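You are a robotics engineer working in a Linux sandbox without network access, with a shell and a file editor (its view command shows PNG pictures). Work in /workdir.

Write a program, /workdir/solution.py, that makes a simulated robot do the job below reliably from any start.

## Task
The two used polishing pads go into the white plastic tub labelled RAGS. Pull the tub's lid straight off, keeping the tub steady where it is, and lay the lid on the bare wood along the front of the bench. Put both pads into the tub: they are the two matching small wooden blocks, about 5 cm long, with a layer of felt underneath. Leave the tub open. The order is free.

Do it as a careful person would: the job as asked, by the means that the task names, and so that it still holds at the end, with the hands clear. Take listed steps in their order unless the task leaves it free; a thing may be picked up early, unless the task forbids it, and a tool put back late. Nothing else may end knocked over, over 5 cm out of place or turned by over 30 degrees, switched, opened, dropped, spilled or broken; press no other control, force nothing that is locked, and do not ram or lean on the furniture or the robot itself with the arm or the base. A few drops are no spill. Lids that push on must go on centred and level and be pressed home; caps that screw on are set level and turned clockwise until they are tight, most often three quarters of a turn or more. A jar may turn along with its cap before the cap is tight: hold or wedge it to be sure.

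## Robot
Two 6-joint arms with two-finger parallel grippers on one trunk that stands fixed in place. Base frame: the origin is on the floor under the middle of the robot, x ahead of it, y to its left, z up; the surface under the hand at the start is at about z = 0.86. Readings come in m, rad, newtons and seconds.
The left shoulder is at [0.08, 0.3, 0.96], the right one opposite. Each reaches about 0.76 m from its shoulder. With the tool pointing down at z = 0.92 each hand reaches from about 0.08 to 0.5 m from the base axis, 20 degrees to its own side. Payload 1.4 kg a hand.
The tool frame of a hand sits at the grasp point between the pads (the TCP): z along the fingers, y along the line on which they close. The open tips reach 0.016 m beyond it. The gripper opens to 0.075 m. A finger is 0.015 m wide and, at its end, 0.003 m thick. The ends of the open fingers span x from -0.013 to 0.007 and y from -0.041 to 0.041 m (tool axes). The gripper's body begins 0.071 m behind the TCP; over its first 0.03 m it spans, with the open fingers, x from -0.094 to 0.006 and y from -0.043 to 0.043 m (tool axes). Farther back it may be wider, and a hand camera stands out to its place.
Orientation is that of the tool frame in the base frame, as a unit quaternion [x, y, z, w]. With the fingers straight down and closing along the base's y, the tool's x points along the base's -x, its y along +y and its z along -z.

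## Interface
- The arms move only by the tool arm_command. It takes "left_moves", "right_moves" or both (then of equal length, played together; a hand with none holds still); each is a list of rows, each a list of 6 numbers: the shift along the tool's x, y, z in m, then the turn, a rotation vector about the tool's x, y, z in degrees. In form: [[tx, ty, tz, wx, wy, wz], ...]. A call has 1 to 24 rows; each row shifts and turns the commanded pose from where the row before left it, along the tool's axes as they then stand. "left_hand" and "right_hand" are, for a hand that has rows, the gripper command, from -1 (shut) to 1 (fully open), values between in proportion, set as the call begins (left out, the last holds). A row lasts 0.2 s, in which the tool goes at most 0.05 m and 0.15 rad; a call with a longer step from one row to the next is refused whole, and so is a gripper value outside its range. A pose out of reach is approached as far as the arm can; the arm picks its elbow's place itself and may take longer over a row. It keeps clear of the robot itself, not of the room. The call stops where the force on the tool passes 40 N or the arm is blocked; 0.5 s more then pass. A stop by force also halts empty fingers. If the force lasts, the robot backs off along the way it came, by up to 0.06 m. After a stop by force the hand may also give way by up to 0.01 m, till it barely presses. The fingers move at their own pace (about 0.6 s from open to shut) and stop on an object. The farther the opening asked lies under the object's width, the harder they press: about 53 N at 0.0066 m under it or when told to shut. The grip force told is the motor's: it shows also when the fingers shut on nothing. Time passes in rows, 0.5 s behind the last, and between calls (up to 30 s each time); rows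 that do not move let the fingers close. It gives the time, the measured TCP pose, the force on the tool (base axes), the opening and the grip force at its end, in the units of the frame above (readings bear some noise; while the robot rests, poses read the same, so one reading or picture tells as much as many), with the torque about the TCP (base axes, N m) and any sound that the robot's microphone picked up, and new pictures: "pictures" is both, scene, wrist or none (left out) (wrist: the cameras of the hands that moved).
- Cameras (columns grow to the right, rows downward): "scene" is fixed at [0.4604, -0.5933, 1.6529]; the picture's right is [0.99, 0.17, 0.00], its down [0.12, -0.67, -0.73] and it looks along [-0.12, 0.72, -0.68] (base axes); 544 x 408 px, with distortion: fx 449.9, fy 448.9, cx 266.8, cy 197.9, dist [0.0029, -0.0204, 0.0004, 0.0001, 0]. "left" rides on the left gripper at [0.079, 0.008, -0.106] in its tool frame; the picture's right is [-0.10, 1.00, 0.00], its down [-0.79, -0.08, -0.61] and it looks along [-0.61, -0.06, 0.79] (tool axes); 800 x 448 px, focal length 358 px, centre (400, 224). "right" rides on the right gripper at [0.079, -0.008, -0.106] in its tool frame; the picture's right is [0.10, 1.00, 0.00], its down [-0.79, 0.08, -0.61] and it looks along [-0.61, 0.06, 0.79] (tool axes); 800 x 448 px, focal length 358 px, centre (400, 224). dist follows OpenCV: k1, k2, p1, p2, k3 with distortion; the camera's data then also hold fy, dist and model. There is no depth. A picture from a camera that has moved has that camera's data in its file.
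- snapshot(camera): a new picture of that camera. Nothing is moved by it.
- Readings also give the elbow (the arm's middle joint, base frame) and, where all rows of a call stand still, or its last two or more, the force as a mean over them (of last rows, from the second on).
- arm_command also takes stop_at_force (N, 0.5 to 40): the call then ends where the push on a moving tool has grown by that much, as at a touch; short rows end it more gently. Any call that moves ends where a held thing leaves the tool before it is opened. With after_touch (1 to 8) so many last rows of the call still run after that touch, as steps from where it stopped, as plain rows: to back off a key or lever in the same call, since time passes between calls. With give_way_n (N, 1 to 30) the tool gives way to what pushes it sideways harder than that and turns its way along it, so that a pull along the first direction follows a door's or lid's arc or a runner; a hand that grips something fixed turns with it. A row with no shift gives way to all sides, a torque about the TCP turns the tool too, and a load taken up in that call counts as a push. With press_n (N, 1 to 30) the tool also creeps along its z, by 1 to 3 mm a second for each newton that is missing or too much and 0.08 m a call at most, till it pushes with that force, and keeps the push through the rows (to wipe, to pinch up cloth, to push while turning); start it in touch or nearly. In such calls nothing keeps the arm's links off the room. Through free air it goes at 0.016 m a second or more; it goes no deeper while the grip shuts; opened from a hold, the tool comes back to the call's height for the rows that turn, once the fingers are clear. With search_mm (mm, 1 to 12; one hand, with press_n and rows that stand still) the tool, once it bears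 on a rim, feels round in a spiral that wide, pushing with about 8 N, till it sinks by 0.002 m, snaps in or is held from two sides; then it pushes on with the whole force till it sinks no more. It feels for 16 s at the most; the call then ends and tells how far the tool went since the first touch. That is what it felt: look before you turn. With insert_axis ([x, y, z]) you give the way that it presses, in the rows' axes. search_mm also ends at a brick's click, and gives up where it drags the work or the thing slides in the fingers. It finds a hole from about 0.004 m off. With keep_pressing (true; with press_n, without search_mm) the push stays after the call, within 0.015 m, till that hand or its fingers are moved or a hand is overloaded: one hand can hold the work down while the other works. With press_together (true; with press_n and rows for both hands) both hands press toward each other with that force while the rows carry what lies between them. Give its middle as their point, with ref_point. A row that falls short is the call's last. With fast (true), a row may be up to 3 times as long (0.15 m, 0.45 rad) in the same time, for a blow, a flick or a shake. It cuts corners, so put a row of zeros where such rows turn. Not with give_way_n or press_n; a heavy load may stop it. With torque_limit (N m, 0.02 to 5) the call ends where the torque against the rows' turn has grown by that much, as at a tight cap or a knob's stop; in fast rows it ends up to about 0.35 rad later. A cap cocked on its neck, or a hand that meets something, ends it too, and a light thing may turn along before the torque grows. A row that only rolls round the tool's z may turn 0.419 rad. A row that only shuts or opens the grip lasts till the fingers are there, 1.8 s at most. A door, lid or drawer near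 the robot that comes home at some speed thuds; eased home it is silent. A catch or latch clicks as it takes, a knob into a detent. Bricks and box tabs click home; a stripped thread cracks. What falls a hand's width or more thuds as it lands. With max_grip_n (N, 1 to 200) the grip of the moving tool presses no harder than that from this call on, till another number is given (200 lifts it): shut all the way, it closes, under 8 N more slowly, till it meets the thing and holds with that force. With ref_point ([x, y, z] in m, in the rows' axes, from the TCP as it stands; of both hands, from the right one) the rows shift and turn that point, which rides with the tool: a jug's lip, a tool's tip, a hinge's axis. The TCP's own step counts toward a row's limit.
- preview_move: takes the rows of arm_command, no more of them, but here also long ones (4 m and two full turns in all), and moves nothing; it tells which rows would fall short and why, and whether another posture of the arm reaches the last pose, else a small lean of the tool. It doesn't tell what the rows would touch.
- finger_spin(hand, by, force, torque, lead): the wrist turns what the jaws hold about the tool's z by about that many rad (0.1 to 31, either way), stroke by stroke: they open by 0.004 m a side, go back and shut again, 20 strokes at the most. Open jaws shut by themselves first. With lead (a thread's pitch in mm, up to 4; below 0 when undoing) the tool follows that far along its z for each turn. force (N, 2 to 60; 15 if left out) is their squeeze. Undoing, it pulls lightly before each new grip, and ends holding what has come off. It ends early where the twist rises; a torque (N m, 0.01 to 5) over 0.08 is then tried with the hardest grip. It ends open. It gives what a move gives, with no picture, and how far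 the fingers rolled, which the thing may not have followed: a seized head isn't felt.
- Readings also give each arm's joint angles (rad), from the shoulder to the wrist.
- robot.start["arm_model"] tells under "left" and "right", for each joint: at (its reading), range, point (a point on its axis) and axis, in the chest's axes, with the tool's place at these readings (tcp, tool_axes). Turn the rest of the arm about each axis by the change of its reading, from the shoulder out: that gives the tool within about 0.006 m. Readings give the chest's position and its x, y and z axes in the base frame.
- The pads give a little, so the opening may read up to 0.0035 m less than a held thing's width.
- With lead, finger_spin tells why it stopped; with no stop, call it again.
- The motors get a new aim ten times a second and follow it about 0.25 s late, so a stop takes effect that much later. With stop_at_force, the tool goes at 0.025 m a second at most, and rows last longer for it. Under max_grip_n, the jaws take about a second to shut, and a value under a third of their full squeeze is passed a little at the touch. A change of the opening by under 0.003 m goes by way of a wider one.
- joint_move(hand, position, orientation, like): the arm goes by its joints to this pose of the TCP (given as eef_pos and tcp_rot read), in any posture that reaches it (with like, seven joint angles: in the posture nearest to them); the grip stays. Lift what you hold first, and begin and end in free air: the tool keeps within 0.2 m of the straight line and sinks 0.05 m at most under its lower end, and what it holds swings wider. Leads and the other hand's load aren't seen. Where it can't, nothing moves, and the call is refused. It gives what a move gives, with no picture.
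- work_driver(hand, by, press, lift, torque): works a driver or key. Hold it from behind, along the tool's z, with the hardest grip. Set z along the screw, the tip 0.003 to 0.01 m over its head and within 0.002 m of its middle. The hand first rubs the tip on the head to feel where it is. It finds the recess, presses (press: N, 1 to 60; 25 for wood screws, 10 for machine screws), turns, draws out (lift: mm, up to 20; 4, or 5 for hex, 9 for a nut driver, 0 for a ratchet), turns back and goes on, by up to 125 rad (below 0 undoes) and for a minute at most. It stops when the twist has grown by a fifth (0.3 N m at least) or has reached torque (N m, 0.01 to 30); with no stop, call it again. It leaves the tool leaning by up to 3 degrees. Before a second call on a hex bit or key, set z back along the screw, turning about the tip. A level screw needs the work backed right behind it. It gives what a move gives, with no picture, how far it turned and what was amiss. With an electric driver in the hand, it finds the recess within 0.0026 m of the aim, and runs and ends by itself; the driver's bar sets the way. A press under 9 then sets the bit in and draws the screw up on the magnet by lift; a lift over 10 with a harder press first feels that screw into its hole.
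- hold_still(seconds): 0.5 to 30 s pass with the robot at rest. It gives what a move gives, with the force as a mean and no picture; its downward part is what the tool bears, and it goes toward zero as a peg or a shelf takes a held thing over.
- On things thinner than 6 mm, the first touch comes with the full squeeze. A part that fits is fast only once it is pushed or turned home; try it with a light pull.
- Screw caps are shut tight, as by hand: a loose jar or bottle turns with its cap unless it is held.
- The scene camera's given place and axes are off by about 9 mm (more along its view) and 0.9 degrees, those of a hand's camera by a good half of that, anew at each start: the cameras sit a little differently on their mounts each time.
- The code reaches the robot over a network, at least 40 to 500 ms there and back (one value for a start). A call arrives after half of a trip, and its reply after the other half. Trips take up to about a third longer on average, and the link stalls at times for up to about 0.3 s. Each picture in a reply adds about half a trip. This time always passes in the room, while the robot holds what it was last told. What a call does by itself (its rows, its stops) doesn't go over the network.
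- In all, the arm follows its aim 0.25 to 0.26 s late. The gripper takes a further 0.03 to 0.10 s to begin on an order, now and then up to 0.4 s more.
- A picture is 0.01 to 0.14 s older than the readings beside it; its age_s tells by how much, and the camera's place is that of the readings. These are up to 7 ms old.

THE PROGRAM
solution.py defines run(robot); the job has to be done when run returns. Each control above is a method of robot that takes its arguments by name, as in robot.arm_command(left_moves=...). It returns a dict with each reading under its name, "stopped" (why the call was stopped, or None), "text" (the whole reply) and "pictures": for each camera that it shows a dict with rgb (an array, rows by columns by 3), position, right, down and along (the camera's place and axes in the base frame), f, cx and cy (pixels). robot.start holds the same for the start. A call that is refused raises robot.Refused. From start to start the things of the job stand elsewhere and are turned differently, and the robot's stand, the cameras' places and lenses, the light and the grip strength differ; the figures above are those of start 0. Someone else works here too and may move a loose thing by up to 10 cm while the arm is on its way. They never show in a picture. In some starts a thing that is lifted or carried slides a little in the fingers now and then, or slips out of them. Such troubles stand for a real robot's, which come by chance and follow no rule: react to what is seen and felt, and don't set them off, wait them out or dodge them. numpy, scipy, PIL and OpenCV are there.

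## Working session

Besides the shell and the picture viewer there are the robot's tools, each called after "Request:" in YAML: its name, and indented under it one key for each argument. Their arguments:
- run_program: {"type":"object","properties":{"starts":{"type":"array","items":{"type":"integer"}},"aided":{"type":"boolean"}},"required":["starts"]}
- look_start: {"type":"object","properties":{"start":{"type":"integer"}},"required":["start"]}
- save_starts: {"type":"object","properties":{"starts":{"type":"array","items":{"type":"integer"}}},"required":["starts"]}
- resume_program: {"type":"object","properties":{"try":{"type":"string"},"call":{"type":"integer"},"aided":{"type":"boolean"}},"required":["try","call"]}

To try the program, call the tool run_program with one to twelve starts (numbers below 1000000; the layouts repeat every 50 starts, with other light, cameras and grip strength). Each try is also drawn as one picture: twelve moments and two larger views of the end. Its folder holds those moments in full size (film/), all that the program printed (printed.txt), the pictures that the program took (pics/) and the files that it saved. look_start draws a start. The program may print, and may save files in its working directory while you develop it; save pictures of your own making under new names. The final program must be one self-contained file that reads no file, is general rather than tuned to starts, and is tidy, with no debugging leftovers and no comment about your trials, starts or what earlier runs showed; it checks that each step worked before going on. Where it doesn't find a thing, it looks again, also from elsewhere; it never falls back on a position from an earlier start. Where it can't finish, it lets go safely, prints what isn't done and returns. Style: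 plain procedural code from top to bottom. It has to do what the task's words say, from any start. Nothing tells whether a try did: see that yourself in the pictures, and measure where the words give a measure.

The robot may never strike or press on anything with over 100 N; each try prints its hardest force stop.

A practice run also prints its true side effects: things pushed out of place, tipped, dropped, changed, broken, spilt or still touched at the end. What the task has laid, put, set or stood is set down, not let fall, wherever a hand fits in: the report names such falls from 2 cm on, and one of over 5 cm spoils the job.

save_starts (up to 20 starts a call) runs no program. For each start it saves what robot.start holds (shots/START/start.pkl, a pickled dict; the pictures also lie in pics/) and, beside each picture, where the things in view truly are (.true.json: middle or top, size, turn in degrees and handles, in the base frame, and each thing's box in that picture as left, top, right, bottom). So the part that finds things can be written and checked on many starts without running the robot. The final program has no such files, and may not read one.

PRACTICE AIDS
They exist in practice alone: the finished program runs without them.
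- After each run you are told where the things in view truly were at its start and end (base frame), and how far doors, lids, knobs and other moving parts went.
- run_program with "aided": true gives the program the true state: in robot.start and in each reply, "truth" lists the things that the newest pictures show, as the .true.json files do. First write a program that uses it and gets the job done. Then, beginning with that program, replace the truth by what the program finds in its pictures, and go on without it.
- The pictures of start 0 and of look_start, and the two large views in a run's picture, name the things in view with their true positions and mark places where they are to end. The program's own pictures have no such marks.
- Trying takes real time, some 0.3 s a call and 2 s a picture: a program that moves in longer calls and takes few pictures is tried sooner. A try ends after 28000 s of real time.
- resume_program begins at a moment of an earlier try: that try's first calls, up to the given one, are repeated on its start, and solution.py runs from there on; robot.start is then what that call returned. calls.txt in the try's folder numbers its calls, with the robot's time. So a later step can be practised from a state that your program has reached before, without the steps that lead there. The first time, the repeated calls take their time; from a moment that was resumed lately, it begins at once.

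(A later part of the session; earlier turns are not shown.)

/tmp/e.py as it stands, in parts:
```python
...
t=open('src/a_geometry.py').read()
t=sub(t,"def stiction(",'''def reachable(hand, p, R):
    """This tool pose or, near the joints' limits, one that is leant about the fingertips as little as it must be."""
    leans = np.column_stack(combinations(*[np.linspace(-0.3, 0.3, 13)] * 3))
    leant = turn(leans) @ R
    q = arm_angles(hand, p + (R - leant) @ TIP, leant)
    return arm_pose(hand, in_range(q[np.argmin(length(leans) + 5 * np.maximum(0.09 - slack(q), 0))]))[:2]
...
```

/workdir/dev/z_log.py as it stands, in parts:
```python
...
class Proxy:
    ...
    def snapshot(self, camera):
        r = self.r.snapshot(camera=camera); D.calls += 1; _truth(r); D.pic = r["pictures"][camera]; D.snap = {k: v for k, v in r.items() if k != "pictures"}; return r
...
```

```bash
cd /workdir; sed -n 15,95p runs/122_start324/calls.txt | awk '{printf "%s:%s(%s) ", $1,$2,substr($4,1,4)}'; echo; cat dev/peek.py; echo ----; cat dev/peek2.py; sed -n 15,70p runs/122_start314/calls.txt | awk '{printf "%s:%s(%s) ", $1,$2,substr($4,1,4)}'
```

```text
15:36.9(snap) 16:37.9(snap) 17:41.3(arm_) 18:41.7(snap) 19:45.0(arm_) 20:46.4(arm_) 21:47.9(arm_) 22:49.4(arm_) 23:51.4(arm_) 24:53.5(arm_) 25:55.0(arm_) 26:56.4(arm_) 27:57.7(arm_) 28:59.1(arm_) 29:61.2(arm_) 30:63.2(arm_) 31:64.7(arm_) 32:66.2(arm_) 33:67.7(arm_) 34:69.3(arm_) 35:70.8(arm_) 36:72.0(arm_) 37:73.5(arm_) 38:74.7(arm_) 39:77.8(arm_) 40:79.7(arm_) 41:82.0(arm_) 42:84.8(arm_) 43:86.1(arm_) 44:87.5(arm_) 45:89.2(arm_) 46:90.7(arm_) 47:92.8(arm_) 48:94.2(arm_) 49:96.3(arm_) 50:98.3(arm_) 51:99.8(arm_) 52:102.5(arm_) 53:104.6(arm_) 54:107.2(arm_) 55:109.1(arm_) 56:110.7(arm_) 57:112.2(arm_) 58:114.9(arm_) 59:116.1(arm_) 60:117.6(arm_)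 61:119.2(arm_) 62:121.9(arm_) 63:123.2(arm_) 64:125.7(arm_) 65:127.7(arm_) 66:129.6(arm_) 67:130.8(arm_) 68:132.9(arm_) 69:134.6(arm_) 70:137.8(arm_) 71:139.7(arm_) 72:141.3(arm_) 73:142.6(arm_) 74:143.8(arm_) 75:145.3(arm_) 76:146.8(arm_) 77:148.4(arm_) 78:149.7(arm_) 79:152.8(arm_) 80:154.7(arm_) 81:156.5(arm_) 82:160.4(arm_) 83:165.7(arm_) 84:166.0(snap) 85:170.9(arm_) 86:171.3(snap) 87:175.7(arm_) 88:176.2(snap) 89:179.9(arm_) 90:183.5(arm_) 91:183.9(snap) 92:189.3(arm_) 93:189.6(snap) 94:193.8(arm_) 95:199.7(arm_) 
from PIL import Image
def run(robot):
    r = robot.snapshot(camera="left")
    Image.fromarray(r["pictures"]["left"]["rgb"]).save("peek_left.png")
    raise RuntimeError("inspection only")
----
import numpy as np
from PIL import Image
from scipy.spatial.transform import Rotation
def run(robot):
    for cam in ("scene", "left", "right"):
        r = robot.snapshot(camera=cam)
        Image.fromarray(r["pictures"][cam]["rgb"]).save(f"peek_{cam}.png")
        if cam == "scene":
            print([(t["name"], t["centre"], t["yaw"], t["tilt"]) for t in r["truth"] if "tub" in t["name"]])
    for h in ("left", "right"):
        R = Rotation.from_quat(r[h + "_tcp_rot"]).as_matrix()
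        print(h, (np.array(r[h + "_eef_pos"]) + R @ [0.002, 0, 0.0155]).round(4), R[:, 2].round(2), r[h + "_wrist_force"])
15:38.7(snap) 16:42.1(arm_) 17:42.5(snap) 18:45.5(arm_) 19:47.2(arm_) 20:48.9(arm_) 21:50.2(arm_) 22:52.2(arm_) 23:54.3(arm_) 24:55.8(arm_) 25:57.0(arm_) 26:58.3(arm_) 27:60.4(arm_) 28:62.5(arm_) 29:63.5(arm_) 30:64.8(arm_) 31:66.5(arm_) 32:68.2(arm_) 33:69.6(arm_) 34:71.3(arm_) 35:73.4(arm_) 36:75.4(arm_) 37:76.9(arm_) 38:78.2(arm_) 39:79.7(arm_) 40:81.7(arm_) 41:83.8(arm_) 42:85.3(arm_) 43:86.7(arm_) 44:88.2(arm_) 45:89.7(arm_) 46:91.4(arm_) 47:92.8(arm_) 48:94.5(arm_) 49:96.0(arm_) 50:99.2(arm_) 51:101.1(arm_) 52:103.0(arm_) 53:104.7(arm_) 54:109.2(arm_) 55:114.0(arm_) 56:114.4(snap) 57:118.4(arm_) 58:118.8(snap) 59:126.6(arm_) 60:131.2(arm_) 61:131.6(snap) 62:134.4(snap) 63:139.5(arm_) 64:140.7(arm_) 65:141.1(snap) 66:142.2(snap) 67:145.6(arm_) 68:146.9(arm_) 69:147.2(snap) 70:149.9(arm_) 
```

```bash
cd /workdir; cat > dev/peek3.py <<'E'
import numpy as np
from PIL import Image
from scipy.spatial.transform import Rotation
def run(robot):
    print("heard", robot.start.get("heard"), "widths", robot.start["left_gripper_width"], robot.start["right_gripper_width"])
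    for cam in ("scene", "left", "right"):
        r = robot.snapshot(camera=cam)
        Image.fromarray(r["pictures"][cam]["rgb"]).save(f"peek_{cam}.png")
        if cam == "scene":
            print([(t["name"], t["centre"], t["yaw"], t["tilt"]) for t in r["truth"] if "tub" in t["name"]])
    for h in ("left", "right"):
        R = Rotation.from_quat(r[h + "_tcp_rot"]).as_matrix()
        print(h, (np.array(r[h + "_eef_pos"]) + R @ [0.002, 0, 0.0155]).round(4), R[:, 2].round(2), r[h + "_wrist_force"])
E
cp dev/peek3.py solution.py
```

```text
(no output)
```

Request:
resume_program:
  try: "122_start324"
  call: 30
  aided: true

```text
start 324: the program crashed; ended at 65 s after 3 calls; force stops 0; side effects: none; picture: runs/124_start324/film.png
truly, at the start (base frame, m): white tub middle [0.525, 0.17, 0.935], turned -139.0 degrees; bench front strip top [0.505, -0.6, 0.86], turned -90.0 degrees; felt oil pad middle [0.58, -0.203, 0.874], turned 86.0 degrees; felt wax pad middle [0.469, -0.132, 0.874], turned 104.0 degrees; white tub lid middle [0.525, 0.17, 1.014], turned -139.0 degrees; oil dish middle [0.695, 0.23, 0.874], turned -90.0 degrees; guitar bridge middle [0.695, -0.165, 0.869], turned -10.0 degrees; green buffing compound bar middle [0.753, -0.218, 0.871], turned -84.0 degrees; pickup screw middle [0.688, -0.065, 0.869], turned -77.0 degrees; pickup screw middle [0.699, -0.068, 0.869], turned -109.0 degrees; steel screw dish middle [0.695, -0.065, 0.872], turned -90.0 degrees; practice fingerboard middle [0.745, 0.515, 0.875], turned -90.0 degrees; old toothbrush middle [0.765, -0.07, 0.871], turned -88.0 degrees
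truly, at the end (base frame, m): white tub middle [0.526, 0.174, 0.935], turned -137.0 degrees; bench front strip top [0.505, -0.6, 0.86], turned -90.0 degrees; felt oil pad middle [0.58, -0.203, 0.874], turned 86.0 degrees; felt wax pad middle [0.469, -0.132, 0.874], turned 104.0 degrees; white tub lid middle [0.534, 0.168, 1.014], turned -139.0 degrees; oil dish middle [0.695, 0.23, 0.874], turned -90.0 degrees; sanding block middle [0.715, 0.32, 0.878], turned -2.0 degrees; D tuning key middle [0.799, 0.215, 0.905], turned to -0.0 degrees (shut 0.0, open 360.0); A tuning key middle [0.799, 0.18, 0.914], turned to -0.0 degrees (shut 0.0, open 360.0); low E tuning key middle [0.799, 0.145, 0.922], turned to -0.0 degrees (shut 0.0, open 360.0); pickup screw middle [0.688, -0.065, 0.869], turned -77.0 degrees; steel screw dish middle [0.695, -0.065, 0.872], turned -90.0 degrees; pickup screw middle [0.699, -0.068, 0.869], turned -109.0 degrees; fret hammer middle [0.775, 0.425, 0.87], turned 0.0 degrees; old toothbrush middle [0.765, -0.07, 0.871], turned -88.0 degrees; cork neck rest middle [0.849, 0.025, 0.905], turned -90.0 degrees
truly, parts that move: D tuning key turns from 0 (shut) to 360 (open) degrees: -0 at the start, -0 to -0 on the way, -0 at the end; A tuning key turns from 0 (shut) to 360 (open) degrees: -0 at the start, -0 to -0 on the way, -0 at the end; low E tuning key turns from 0 (shut) to 360 (open) degrees: -0 at the start, -0 to -0 on the way, -0 at the end
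heard None widths 0.0041 0.0262
[('white tub', [0.526, 0.174, 0.935], -137.0, 0), ('white tub lid', [0.534, 0.168, 1.014], -139.0, 0)]
Traceback (most recent call last):
  File "solution.py", line 12, in run
    R = Rotation.from_quat(r[h + "_tcp_rot"]).as_matrix()
                           ~^^^^^^^^^^^^^^^^
KeyError: 'left_tcp_rot'
```

Request:
resume_program:
  try: "122_start324"
  call: 38
  aided: true

```text
start 324: the program crashed; ended at 77 s after 3 calls; force stops 0; side effects: rag tub is still touched; picture: runs/125_start324/film.png
truly, at the start (base frame, m): white tub middle [0.525, 0.17, 0.935], turned -139.0 degrees; bench front strip top [0.505, -0.6, 0.86], turned -90.0 degrees; felt oil pad middle [0.58, -0.203, 0.874], turned 86.0 degrees; felt wax pad middle [0.469, -0.132, 0.874], turned 104.0 degrees; white tub lid middle [0.525, 0.17, 1.014], turned -139.0 degrees; oil dish middle [0.695, 0.23, 0.874], turned -90.0 degrees; guitar bridge middle [0.695, -0.165, 0.869], turned -10.0 degrees; green buffing compound bar middle [0.753, -0.218, 0.871], turned -84.0 degrees; pickup screw middle [0.688, -0.065, 0.869], turned -77.0 degrees; pickup screw middle [0.699, -0.068, 0.869], turned -109.0 degrees; steel screw dish middle [0.695, -0.065, 0.872], turned -90.0 degrees; practice fingerboard middle [0.745, 0.515, 0.875], turned -90.0 degrees; old toothbrush middle [0.765, -0.07, 0.871], turned -88.0 degrees
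truly, at the end (base frame, m): white tub middle [0.528, 0.176, 0.935], turned -137.0 degrees; bench front strip top [0.505, -0.6, 0.86], turned -90.0 degrees; felt oil pad middle [0.58, -0.203, 0.874], turned 86.0 degrees; felt wax pad middle [0.469, -0.132, 0.874], turned 104.0 degrees; white tub lid middle [0.536, 0.17, 1.014], turned -139.0 degrees; oil dish middle [0.695, 0.23, 0.874], turned -90.0 degrees; sanding block middle [0.715, 0.32, 0.878], turned -2.0 degrees; bone nut blank middle [0.735, 0.145, 0.866], turned -82.0 degrees; D tuning key middle [0.799, 0.215, 0.905], turned to -0.0 degrees (shut 0.0, open 360.0); A tuning key middle [0.799, 0.18, 0.914], turned to -0.0 degrees (shut 0.0, open 360.0); low E tuning key middle [0.799, 0.145, 0.922], turned to -0.0 degrees (shut 0.0, open 360.0); pickup screw middle [0.688, -0.065, 0.869], turned -77.0 degrees; fret hammer middle [0.775, 0.425, 0.87], turned 0.0 degrees; steel screw dish middle [0.695, -0.065, 0.872], turned -90.0 degrees; pickup screw middle [0.699, -0.068, 0.869], turned -109.0 degrees; old toothbrush middle [0.765, -0.07, 0.871], turned -88.0 degrees
truly, parts that move: D tuning key turns from 0 (shut) to 360 (open) degrees: -0 at the start, -0 to -0 on the way, -0 at the end; A tuning key turns from 0 (shut) to 360 (open) degrees: -0 at the start, -0 to -0 on the way, -0 at the end; low E tuning key turns from 0 (shut) to 360 (open) degrees: -0 at the start, -0 to -0 on the way, -0 at the end
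heard None widths 0.0041 0.0305
[('white tub', [0.528, 0.176, 0.935], -137.0, 0), ('white tub lid', [0.536, 0.17, 1.014], -139.0, 0)]
Traceback (most recent call last):
  File "solution.py", line 12, in run
    R = Rotation.from_quat(r[h + "_tcp_rot"]).as_matrix()
                           ~^^^^^^^^^^^^^^^^
KeyError: 'left_tcp_rot'
```

Request:
resume_program:
  try: "122_start324"
  call: 39
  aided: true

```text
start 324: the program crashed; ended at 80 s after 3 calls; force stops 0; side effects: rag tub/cap is still touched; picture: runs/126_start324/film.png
truly, at the start (base frame, m): white tub middle [0.525, 0.17, 0.935], turned -139.0 degrees; bench front strip top [0.505, -0.6, 0.86], turned -90.0 degrees; felt oil pad middle [0.58, -0.203, 0.874], turned 86.0 degrees; felt wax pad middle [0.469, -0.132, 0.874], turned 104.0 degrees; white tub lid middle [0.525, 0.17, 1.014], turned -139.0 degrees; oil dish middle [0.695, 0.23, 0.874], turned -90.0 degrees; guitar bridge middle [0.695, -0.165, 0.869], turned -10.0 degrees; green buffing compound bar middle [0.753, -0.218, 0.871], turned -84.0 degrees; pickup screw middle [0.688, -0.065, 0.869], turned -77.0 degrees; pickup screw middle [0.699, -0.068, 0.869], turned -109.0 degrees; steel screw dish middle [0.695, -0.065, 0.872], turned -90.0 degrees; practice fingerboard middle [0.745, 0.515, 0.875], turned -90.0 degrees; old toothbrush middle [0.765, -0.07, 0.871], turned -88.0 degrees
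truly, at the end (base frame, m): white tub middle [0.529, 0.176, 0.935], turned -136.0 degrees; bench front strip top [0.505, -0.6, 0.86], turned -90.0 degrees; felt oil pad middle [0.58, -0.203, 0.874], turned 86.0 degrees; felt wax pad middle [0.469, -0.132, 0.874], turned 104.0 degrees; white tub lid middle [0.544, 0.172, 1.014], turned -136.0 degrees; oil dish middle [0.695, 0.23, 0.874], turned -90.0 degrees; sanding block middle [0.715, 0.32, 0.878], turned -2.0 degrees; bone nut blank middle [0.735, 0.145, 0.866], turned -82.0 degrees; D tuning key middle [0.799, 0.215, 0.905], turned to -0.0 degrees (shut 0.0, open 360.0); A tuning key middle [0.799, 0.18, 0.914], turned to -0.0 degrees (shut 0.0, open 360.0); low E tuning key middle [0.799, 0.145, 0.922], turned to -0.0 degrees (shut 0.0, open 360.0); pickup screw middle [0.688, -0.065, 0.869], turned -77.0 degrees; steel screw dish middle [0.695, -0.065, 0.872], turned -90.0 degrees; fret hammer middle [0.775, 0.425, 0.87], turned 0.0 degrees; pickup screw middle [0.699, -0.068, 0.869], turned -109.0 degrees; old toothbrush middle [0.765, -0.07, 0.871], turned -88.0 degrees
truly, parts that move: D tuning key turns from 0 (shut) to 360 (open) degrees: -0 at the start, -0 to -0 on the way, -0 at the end; A tuning key turns from 0 (shut) to 360 (open) degrees: -0 at the start, -0 to -0 on the way, -0 at the end; low E tuning key turns from 0 (shut) to 360 (open) degrees: -0 at the start, -0 to -0 on the way, -0 at the end
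heard None widths 0.0041 0.0
[('white tub', [0.529, 0.176, 0.935], -136.0, 0), ('white tub lid', [0.544, 0.172, 1.014], -136.0, 0)]
Traceback (most recent call last):
  File "solution.py", line 12, in run
    R = Rotation.from_quat(r[h + "_tcp_rot"]).as_matrix()
                           ~^^^^^^^^^^^^^^^^
KeyError: 'left_tcp_rot'
```

```bash
cd /workdir; cp dev/final_v6.py solution.py; ls -dt runs/* | head -4
```

```text
runs/126_start324
runs/125_start324
runs/124_start324
runs/123_start324
```

```bash
cd /workdir; cat > dev/peek3.py <<'E'
import numpy as np
from PIL import Image
from scipy.spatial.transform import Rotation
def run(robot):
    r0 = robot.start
    print("heard", r0.get("heard"), "widths", r0["left_gripper_width"], r0["right_gripper_width"])
    for cam in ("scene", "left", "right"):
        r = robot.snapshot(camera=cam)
        Image.fromarray(r["pictures"][cam]["rgb"]).save(f"peek_{cam}.png")
        if cam == "scene":
            print([(t["name"], t["centre"], t["yaw"], t["tilt"]) for t in r["truth"] if "tub" in t["name"]])
    for h in ("left", "right"):
        R = Rotation.from_quat(r0[h + "_tcp_rot"]).as_matrix()
        print(h, (np.array(r0[h + "_eef_pos"]) + R @ [0.002, 0, 0.0155]).round(4), R[:, 2].round(2), r0[h + "_wrist_force"])
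E
cp dev/peek3.py solution.py
```

```text
(no output)
```

Request:
resume_program:
  try: "122_start324"
  call: 58
  aided: true

```text
start 324: the program ran to its end; ended at 117 s after 3 calls; force stops 0; side effects: none; picture: runs/127_start324/film.png
truly, at the start (base frame, m): white tub middle [0.525, 0.17, 0.935], turned -139.0 degrees; bench front strip top [0.505, -0.6, 0.86], turned -90.0 degrees; felt oil pad middle [0.58, -0.203, 0.874], turned 86.0 degrees; felt wax pad middle [0.469, -0.132, 0.874], turned 104.0 degrees; white tub lid middle [0.525, 0.17, 1.014], turned -139.0 degrees; oil dish middle [0.695, 0.23, 0.874], turned -90.0 degrees; guitar bridge middle [0.695, -0.165, 0.869], turned -10.0 degrees; green buffing compound bar middle [0.753, -0.218, 0.871], turned -84.0 degrees; pickup screw middle [0.688, -0.065, 0.869], turned -77.0 degrees; pickup screw middle [0.699, -0.068, 0.869], turned -109.0 degrees; steel screw dish middle [0.695, -0.065, 0.872], turned -90.0 degrees; practice fingerboard middle [0.745, 0.515, 0.875], turned -90.0 degrees; old toothbrush middle [0.765, -0.07, 0.871], turned -88.0 degrees
truly, at the end (base frame, m): white tub middle [0.526, 0.175, 0.935], turned -140.0 degrees; bench front strip top [0.505, -0.6, 0.86], turned -90.0 degrees; felt oil pad middle [0.58, -0.203, 0.874], turned 86.0 degrees; felt wax pad middle [0.469, -0.132, 0.874], turned 104.0 degrees; white tub lid middle [0.547, 0.17, 1.014], turned -138.0 degrees; oil dish middle [0.695, 0.23, 0.874], turned -90.0 degrees; sanding block middle [0.715, 0.32, 0.878], turned -2.0 degrees; D tuning key middle [0.799, 0.215, 0.905], turned to -0.0 degrees (shut 0.0, open 360.0); bone nut blank middle [0.735, 0.145, 0.866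], turned -82.0 degrees; A tuning key middle [0.799, 0.18, 0.914], turned to -0.0 degrees (shut 0.0, open 360.0); low E tuning key middle [0.799, 0.145, 0.922], turned to -0.0 degrees (shut 0.0, open 360.0); fret hammer middle [0.775, 0.425, 0.87], turned 0.0 degrees; pickup screw middle [0.688, -0.065, 0.869], turned -77.0 degrees; steel screw dish middle [0.695, -0.065, 0.872], turned -90.0 degrees; pickup screw middle [0.699, -0.068, 0.869], turned -109.0 degrees; cork neck rest middle [0.849, 0.025, 0.905], turned -90.0 degrees
truly, parts that move: D tuning key turns from 0 (shut) to 360 (open) degrees: -0 at the start, -0 to -0 on the way, -0 at the end; A tuning key turns from 0 (shut) to 360 (open) degrees: -0 at the start, -0 to -0 on the way, -0 at the end; low E tuning key turns from 0 (shut) to 360 (open) degrees: -0 at the start, -0 to -0 on the way, -0 at the end
heard None widths 0.0041 0.0039
[('white tub', [0.526, 0.175, 0.935], -140.0, 0), ('white tub lid', [0.547, 0.17, 1.014], -138.0, 0)]
left [0.6291 0.2573 1.0079] [ 0.48 -0.85 -0.21] [-5.9, -2.5, -0.1]
right [0.4696 0.1263 1.0199] [0.74 0.65 0.15] [0.3, 0.5, 0.2]
```

Request:
resume_program:
  try: "122_start324"
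  call: 78
  aided: true

```text
start 324: the program ran to its end; ended at 152 s after 3 calls; force stops 0; side effects: rag tub is still touched; picture: runs/128_start324/film.png
truly, at the start (base frame, m): white tub middle [0.525, 0.17, 0.935], turned -139.0 degrees; bench front strip top [0.505, -0.6, 0.86], turned -90.0 degrees; felt oil pad middle [0.58, -0.203, 0.874], turned 86.0 degrees; felt wax pad middle [0.469, -0.132, 0.874], turned 104.0 degrees; white tub lid middle [0.525, 0.17, 1.014], turned -139.0 degrees; oil dish middle [0.695, 0.23, 0.874], turned -90.0 degrees; guitar bridge middle [0.695, -0.165, 0.869], turned -10.0 degrees; green buffing compound bar middle [0.753, -0.218, 0.871], turned -84.0 degrees; pickup screw middle [0.688, -0.065, 0.869], turned -77.0 degrees; pickup screw middle [0.699, -0.068, 0.869], turned -109.0 degrees; steel screw dish middle [0.695, -0.065, 0.872], turned -90.0 degrees; practice fingerboard middle [0.745, 0.515, 0.875], turned -90.0 degrees; old toothbrush middle [0.765, -0.07, 0.871], turned -88.0 degrees
truly, at the end (base frame, m): white tub middle [0.527, 0.176, 0.935], turned -139.0 degrees; bench front strip top [0.505, -0.6, 0.86], turned -90.0 degrees; felt oil pad middle [0.58, -0.203, 0.874], turned 86.0 degrees; felt wax pad middle [0.469, -0.132, 0.874], turned 104.0 degrees; white tub lid middle [0.546, 0.167, 1.014], turned -135.0 degrees; oil dish middle [0.695, 0.23, 0.874], turned -90.0 degrees; sanding block middle [0.715, 0.32, 0.878], turned -2.0 degrees; bone nut blank middle [0.735, 0.145, 0.866], turned -82.0 degrees; D tuning key middle [0.799, 0.215, 0.905], turned to -0.0 degrees (shut 0.0, open 360.0); A tuning key middle [0.799, 0.18, 0.914], turned to -0.0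 degrees (shut 0.0, open 360.0); low E tuning key middle [0.799, 0.145, 0.922], turned to -0.0 degrees (shut 0.0, open 360.0); pickup screw middle [0.688, -0.065, 0.869], turned -77.0 degrees; fret hammer middle [0.775, 0.425, 0.87], turned 0.0 degrees; steel screw dish middle [0.695, -0.065, 0.872], turned -90.0 degrees; pickup screw middle [0.699, -0.068, 0.869], turned -109.0 degrees; old toothbrush middle [0.765, -0.07, 0.871], turned -88.0 degrees
truly, parts that move: D tuning key turns from 0 (shut) to 360 (open) degrees: -0 at the start, -0 to -0 on the way, -0 at the end; A tuning key turns from 0 (shut) to 360 (open) degrees: -0 at the start, -0 to -0 on the way, -0 at the end; low E tuning key turns from 0 (shut) to 360 (open) degrees: -0 at the start, -0 to -0 on the way, -0 at the end
heard None widths 0.0041 0.03
[('white tub', [0.527, 0.176, 0.935], -139.0, 0), ('white tub lid', [0.546, 0.167, 1.014], -135.0, 0)]
left [0.5831 0.2272 0.9939] [ 0.47 -0.86 -0.2 ] [-4.9, -1.3, 0.1]
right [0.4722 0.1286 1.0383] [0.76 0.65 0.07] [-1.6, -1.9, 1.4]
```

```bash
cd /workdir; cp dev/final_v6.py solution.py; python3 - <<'E'
from PIL import Image, ImageDraw
m=Image.new('RGB',(1800,1020*5//3))
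for j,r in enumerate((124,125,126,127,128)):
  for i,c in enumerate(('scene','left','right')):
    im=Image.open(f'runs/{r}_start324/peek_{c}.png').convert('RGB')
    if c=='scene': im=im.crop((150,250,400,408)).resize((538,340))
    elif c=='right': im=im.crop((200,0,600,260)).resize((523,340))
    else: im.thumbnail((600,340))
    ImageDraw.Draw(im).text((5,5),f'{r} {c}',fill=(255,255,0))
    m.paste(im,(i*600,j*340))
m.save('dev/t324b.png')
E
```

```text
(no output)
```

View /workdir/dev/t324b.png

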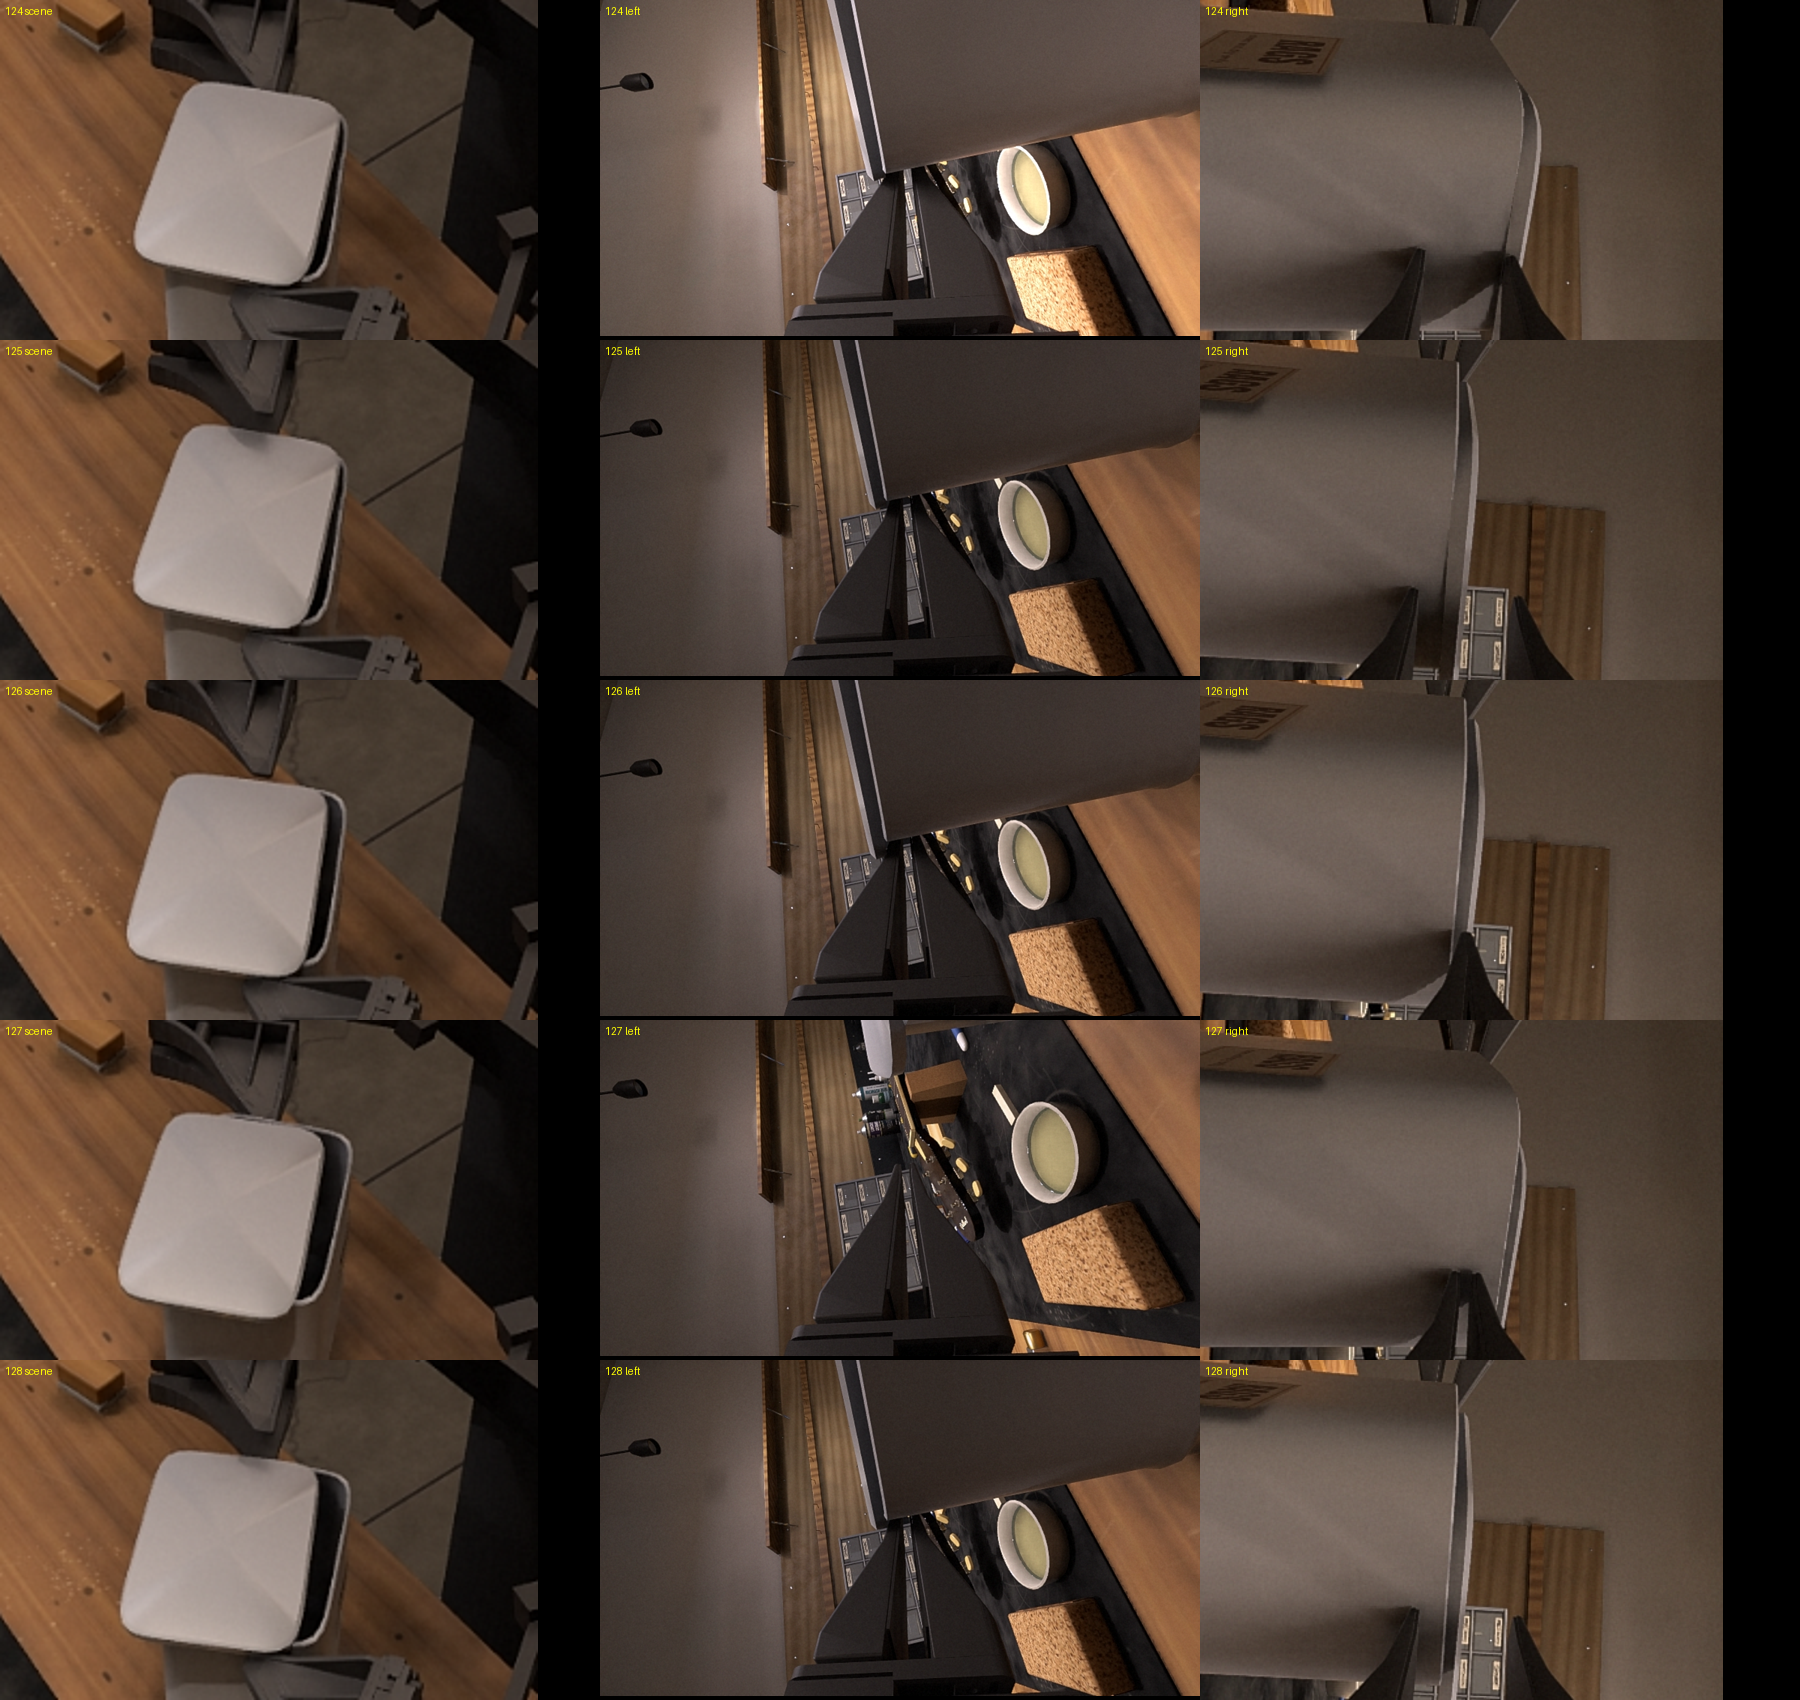

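```bash
cd /workdir; cp dev/peek3.py solution.py
```

```text
(no output)
```

Request:
resume_program:
  try: "122_start324"
  call: 60
  aided: true

```text
start 324: the program ran to its end; ended at 120 s after 3 calls; force stops 0; side effects: none; picture: runs/129_start324/film.png
truly, at the start (base frame, m): white tub middle [0.525, 0.17, 0.935], turned -139.0 degrees; bench front strip top [0.505, -0.6, 0.86], turned -90.0 degrees; felt oil pad middle [0.58, -0.203, 0.874], turned 86.0 degrees; felt wax pad middle [0.469, -0.132, 0.874], turned 104.0 degrees; white tub lid middle [0.525, 0.17, 1.014], turned -139.0 degrees; oil dish middle [0.695, 0.23, 0.874], turned -90.0 degrees; guitar bridge middle [0.695, -0.165, 0.869], turned -10.0 degrees; green buffing compound bar middle [0.753, -0.218, 0.871], turned -84.0 degrees; pickup screw middle [0.688, -0.065, 0.869], turned -77.0 degrees; pickup screw middle [0.699, -0.068, 0.869], turned -109.0 degrees; steel screw dish middle [0.695, -0.065, 0.872], turned -90.0 degrees; practice fingerboard middle [0.745, 0.515, 0.875], turned -90.0 degrees; old toothbrush middle [0.765, -0.07, 0.871], turned -88.0 degrees
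truly, at the end (base frame, m): white tub middle [0.526, 0.175, 0.935], turned -140.0 degrees; bench front strip top [0.505, -0.6, 0.86], turned -90.0 degrees; felt oil pad middle [0.58, -0.203, 0.874], turned 86.0 degrees; felt wax pad middle [0.469, -0.132, 0.874], turned 104.0 degrees; white tub lid middle [0.547, 0.17, 1.014], turned -138.0 degrees; oil dish middle [0.695, 0.23, 0.874], turned -90.0 degrees; sanding block middle [0.715, 0.32, 0.878], turned -2.0 degrees; D tuning key middle [0.799, 0.215, 0.905], turned to -0.0 degrees (shut 0.0, open 360.0); bone nut blank middle [0.735, 0.145, 0.866], turned -82.0 degrees; A tuning key middle [0.799, 0.18, 0.914], turned to -0.0 degrees (shut 0.0, open 360.0); low E tuning key middle [0.799, 0.145, 0.922], turned to -0.0 degrees (shut 0.0, open 360.0); fret hammer middle [0.775, 0.425, 0.87], turned 0.0 degrees; pickup screw middle [0.688, -0.065, 0.869], turned -77.0 degrees; steel screw dish middle [0.695, -0.065, 0.872], turned -90.0 degrees; pickup screw middle [0.699, -0.068, 0.869], turned -109.0 degrees; cork neck rest middle [0.849, 0.025, 0.905], turned -90.0 degrees
truly, parts that move: D tuning key turns from 0 (shut) to 360 (open) degrees: -0 at the start, -0 to -0 on the way, -0 at the end; A tuning key turns from 0 (shut) to 360 (open) degrees: -0 at the start, -0 to -0 on the way, -0 at the end; low E tuning key turns from 0 (shut) to 360 (open) degrees: -0 at the start, -0 to -0 on the way, -0 at the end
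heard None widths 0.0041 0.0039
[('white tub', [0.526, 0.175, 0.935], -140.0, 0), ('white tub lid', [0.547, 0.17, 1.014], -138.0, 0)]
left [0.6284 0.2566 0.9964] [ 0.47 -0.86 -0.2 ] [4.8, 2.6, 0.3]
right [0.4696 0.1263 1.0198] [0.74 0.65 0.15] [0.3, 0.5, 0.2]
```

```bash
cd /workdir; cp dev/final_v6.py solution.py; python3 - <<'E'
from PIL import Image, ImageDraw
m=Image.new('RGB',(1600,448))
r=129
im=Image.open(f'runs/{r}_start324/peek_scene.png').convert('RGB').crop((150,250,400,408)).resize((709,448)); m.paste(im,(0,0))
m.paste(Image.open(f'runs/{r}_start324/peek_left.png').convert('RGB'),(800,0))
m.save('dev/t324c.png')
E
```

```text
(no output)
```

View /workdir/dev/t324c.png

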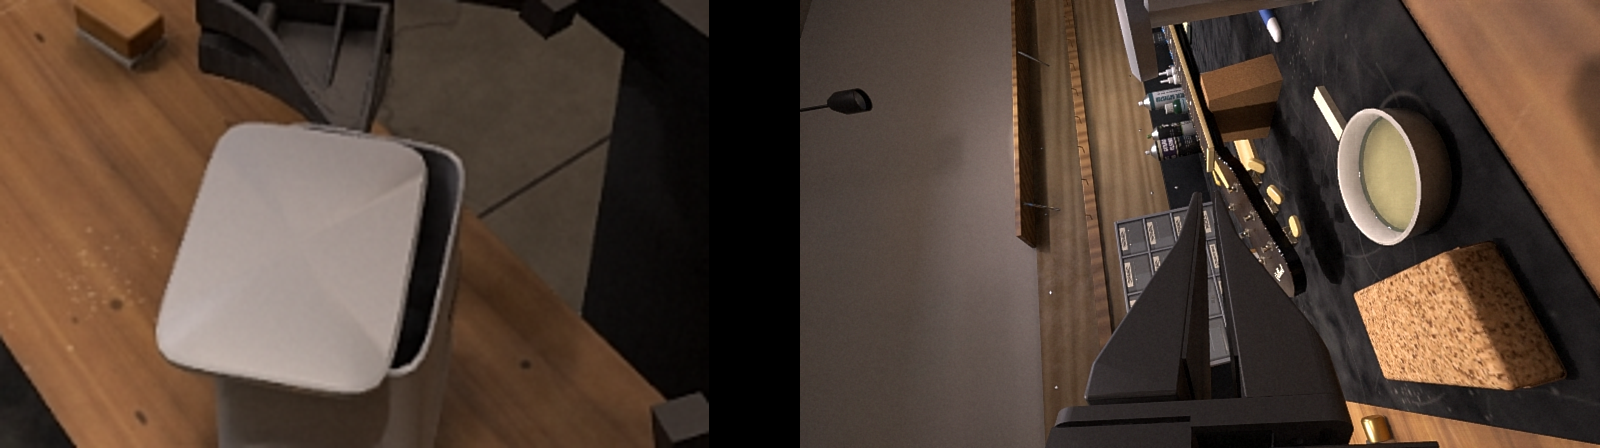

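```bash
cd /workdir; cp dev/peek3.py solution.py
```

```text
(no output)
```

Request:
resume_program:
  try: "122_start324"
  call: 54
  aided: true

```text
start 324: the program ran to its end; ended at 109 s after 3 calls; force stops 0; side effects: none; picture: runs/130_start324/film.png
truly, at the start (base frame, m): white tub middle [0.525, 0.17, 0.935], turned -139.0 degrees; bench front strip top [0.505, -0.6, 0.86], turned -90.0 degrees; felt oil pad middle [0.58, -0.203, 0.874], turned 86.0 degrees; felt wax pad middle [0.469, -0.132, 0.874], turned 104.0 degrees; white tub lid middle [0.525, 0.17, 1.014], turned -139.0 degrees; oil dish middle [0.695, 0.23, 0.874], turned -90.0 degrees; guitar bridge middle [0.695, -0.165, 0.869], turned -10.0 degrees; green buffing compound bar middle [0.753, -0.218, 0.871], turned -84.0 degrees; pickup screw middle [0.688, -0.065, 0.869], turned -77.0 degrees; pickup screw middle [0.699, -0.068, 0.869], turned -109.0 degrees; steel screw dish middle [0.695, -0.065, 0.872], turned -90.0 degrees; practice fingerboard middle [0.745, 0.515, 0.875], turned -90.0 degrees; old toothbrush middle [0.765, -0.07, 0.871], turned -88.0 degrees
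truly, at the end (base frame, m): white tub middle [0.527, 0.173, 0.935], turned -137.0 degrees; bench front strip top [0.505, -0.6, 0.86], turned -90.0 degrees; felt oil pad middle [0.58, -0.203, 0.874], turned 86.0 degrees; felt wax pad middle [0.469, -0.132, 0.874], turned 104.0 degrees; white tub lid middle [0.542, 0.166, 1.014], turned -138.0 degrees; oil dish middle [0.695, 0.23, 0.874], turned -90.0 degrees; sanding block middle [0.715, 0.32, 0.878], turned -2.0 degrees; bone nut blank middle [0.735, 0.145, 0.866], turned -82.0 degrees; D tuning key middle [0.799, 0.215, 0.905], turned to -0.0 degrees (shut 0.0, open 360.0); A tuning key middle [0.799, 0.18, 0.914], turned to -0.0 degrees (shut 0.0, open 360.0); low E tuning key middle [0.799, 0.145, 0.922], turned to -0.0 degrees (shut 0.0, open 360.0); pickup screw middle [0.688, -0.065, 0.869], turned -77.0 degrees; steel screw dish middle [0.695, -0.065, 0.872], turned -90.0 degrees; pickup screw middle [0.699, -0.068, 0.869], turned -109.0 degrees; fret hammer middle [0.775, 0.425, 0.87], turned 0.0 degrees; old toothbrush middle [0.765, -0.07, 0.871], turned -88.0 degrees
truly, parts that move: D tuning key turns from 0 (shut) to 360 (open) degrees: -0 at the start, -0 to -0 on the way, -0 at the end; A tuning key turns from 0 (shut) to 360 (open) degrees: -0 at the start, -0 to -0 on the way, -0 at the end; low E tuning key turns from 0 (shut) to 360 (open) degrees: -0 at the start, -0 to -0 on the way, -0 at the end
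heard None widths 0.0041 0.0039
[('white tub', [0.527, 0.173, 0.935], -137.0, 0), ('white tub lid', [0.542, 0.166, 1.014], -138.0, 0)]
left [0.5882 0.2214 1.0294] [ 0.47 -0.86 -0.19] [4.8, 2.4, 0.0]
right [0.4695 0.1264 1.02  ] [0.74 0.65 0.15] [0.3, 0.5, 0.2]
```

Request:
resume_program:
  try: "122_start324"
  call: 56
  aided: true

```text
start 324: the program ran to its end; ended at 113 s after 3 calls; force stops 0; side effects: rag tub/cap is still touched; picture: runs/131_start324/film.png
truly, at the start (base frame, m): white tub middle [0.525, 0.17, 0.935], turned -139.0 degrees; bench front strip top [0.505, -0.6, 0.86], turned -90.0 degrees; felt oil pad middle [0.58, -0.203, 0.874], turned 86.0 degrees; felt wax pad middle [0.469, -0.132, 0.874], turned 104.0 degrees; white tub lid middle [0.525, 0.17, 1.014], turned -139.0 degrees; oil dish middle [0.695, 0.23, 0.874], turned -90.0 degrees; guitar bridge middle [0.695, -0.165, 0.869], turned -10.0 degrees; green buffing compound bar middle [0.753, -0.218, 0.871], turned -84.0 degrees; pickup screw middle [0.688, -0.065, 0.869], turned -77.0 degrees; pickup screw middle [0.699, -0.068, 0.869], turned -109.0 degrees; steel screw dish middle [0.695, -0.065, 0.872], turned -90.0 degrees; practice fingerboard middle [0.745, 0.515, 0.875], turned -90.0 degrees; old toothbrush middle [0.765, -0.07, 0.871], turned -88.0 degrees
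truly, at the end (base frame, m): white tub middle [0.527, 0.173, 0.935], turned -137.0 degrees; bench front strip top [0.505, -0.6, 0.86], turned -90.0 degrees; felt oil pad middle [0.58, -0.203, 0.874], turned 86.0 degrees; felt wax pad middle [0.469, -0.132, 0.874], turned 104.0 degrees; white tub lid middle [0.534, 0.155, 1.014], turned -137.0 degrees; oil dish middle [0.695, 0.23, 0.874], turned -90.0 degrees; sanding block middle [0.715, 0.32, 0.878], turned -2.0 degrees; D tuning key middle [0.799, 0.215, 0.905], turned to -0.0 degrees (shut 0.0, open 360.0); A tuning key middle [0.799, 0.18, 0.914], turned to -0.0 degrees (shut 0.0, open 360.0); pickup screw middle [0.688, -0.065, 0.869], turned -77.0 degrees; steel screw dish middle [0.695, -0.065, 0.872], turned -90.0 degrees; pickup screw middle [0.699, -0.068, 0.869], turned -109.0 degrees; fret hammer middle [0.775, 0.425, 0.87], turned 0.0 degrees; old toothbrush middle [0.765, -0.07, 0.871], turned -88.0 degrees; cork neck rest middle [0.849, 0.025, 0.905], turned -90.0 degrees; guitar bridge middle [0.695, -0.165, 0.869], turned -10.0 degrees
truly, parts that move: D tuning key turns from 0 (shut) to 360 (open) degrees: -0 at the start, -0 to -0 on the way, -0 at the end; A tuning key turns from 0 (shut) to 360 (open) degrees: -0 at the start, -0 to -0 on the way, -0 at the end; low E tuning key turns from 0 (shut) to 360 (open) degrees: -0 at the start, -0 to -0 on the way, -0 at the end
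heard None widths 0.0041 0.0039
[('white tub', [0.527, 0.173, 0.935], -137.0, 0), ('white tub lid', [0.534, 0.155, 1.014], -137.0, 0)]
left [0.5809 0.2125 1.0169] [ 0.47 -0.86 -0.2 ] [2.3, 1.0, -0.1]
right [0.4696 0.1263 1.0199] [0.74 0.65 0.15] [0.3, 0.5, 0.2]
```

```bash
cd /workdir; cp dev/final_v6.py solution.py; python3 - <<'E'
from PIL import Image, ImageDraw
m=Image.new('RGB',(1600,896))
for j,r in enumerate((130,131)):
  im=Image.open(f'runs/{r}_start324/peek_scene.png').convert('RGB').crop((150,250,400,408)).resize((709,448)); m.paste(im,(0,448*j))
  m.paste(Image.open(f'runs/{r}_start324/peek_left.png').convert('RGB'),(800,448*j))
m.save('dev/t324c.png')
E
```

```text
(no output)
```

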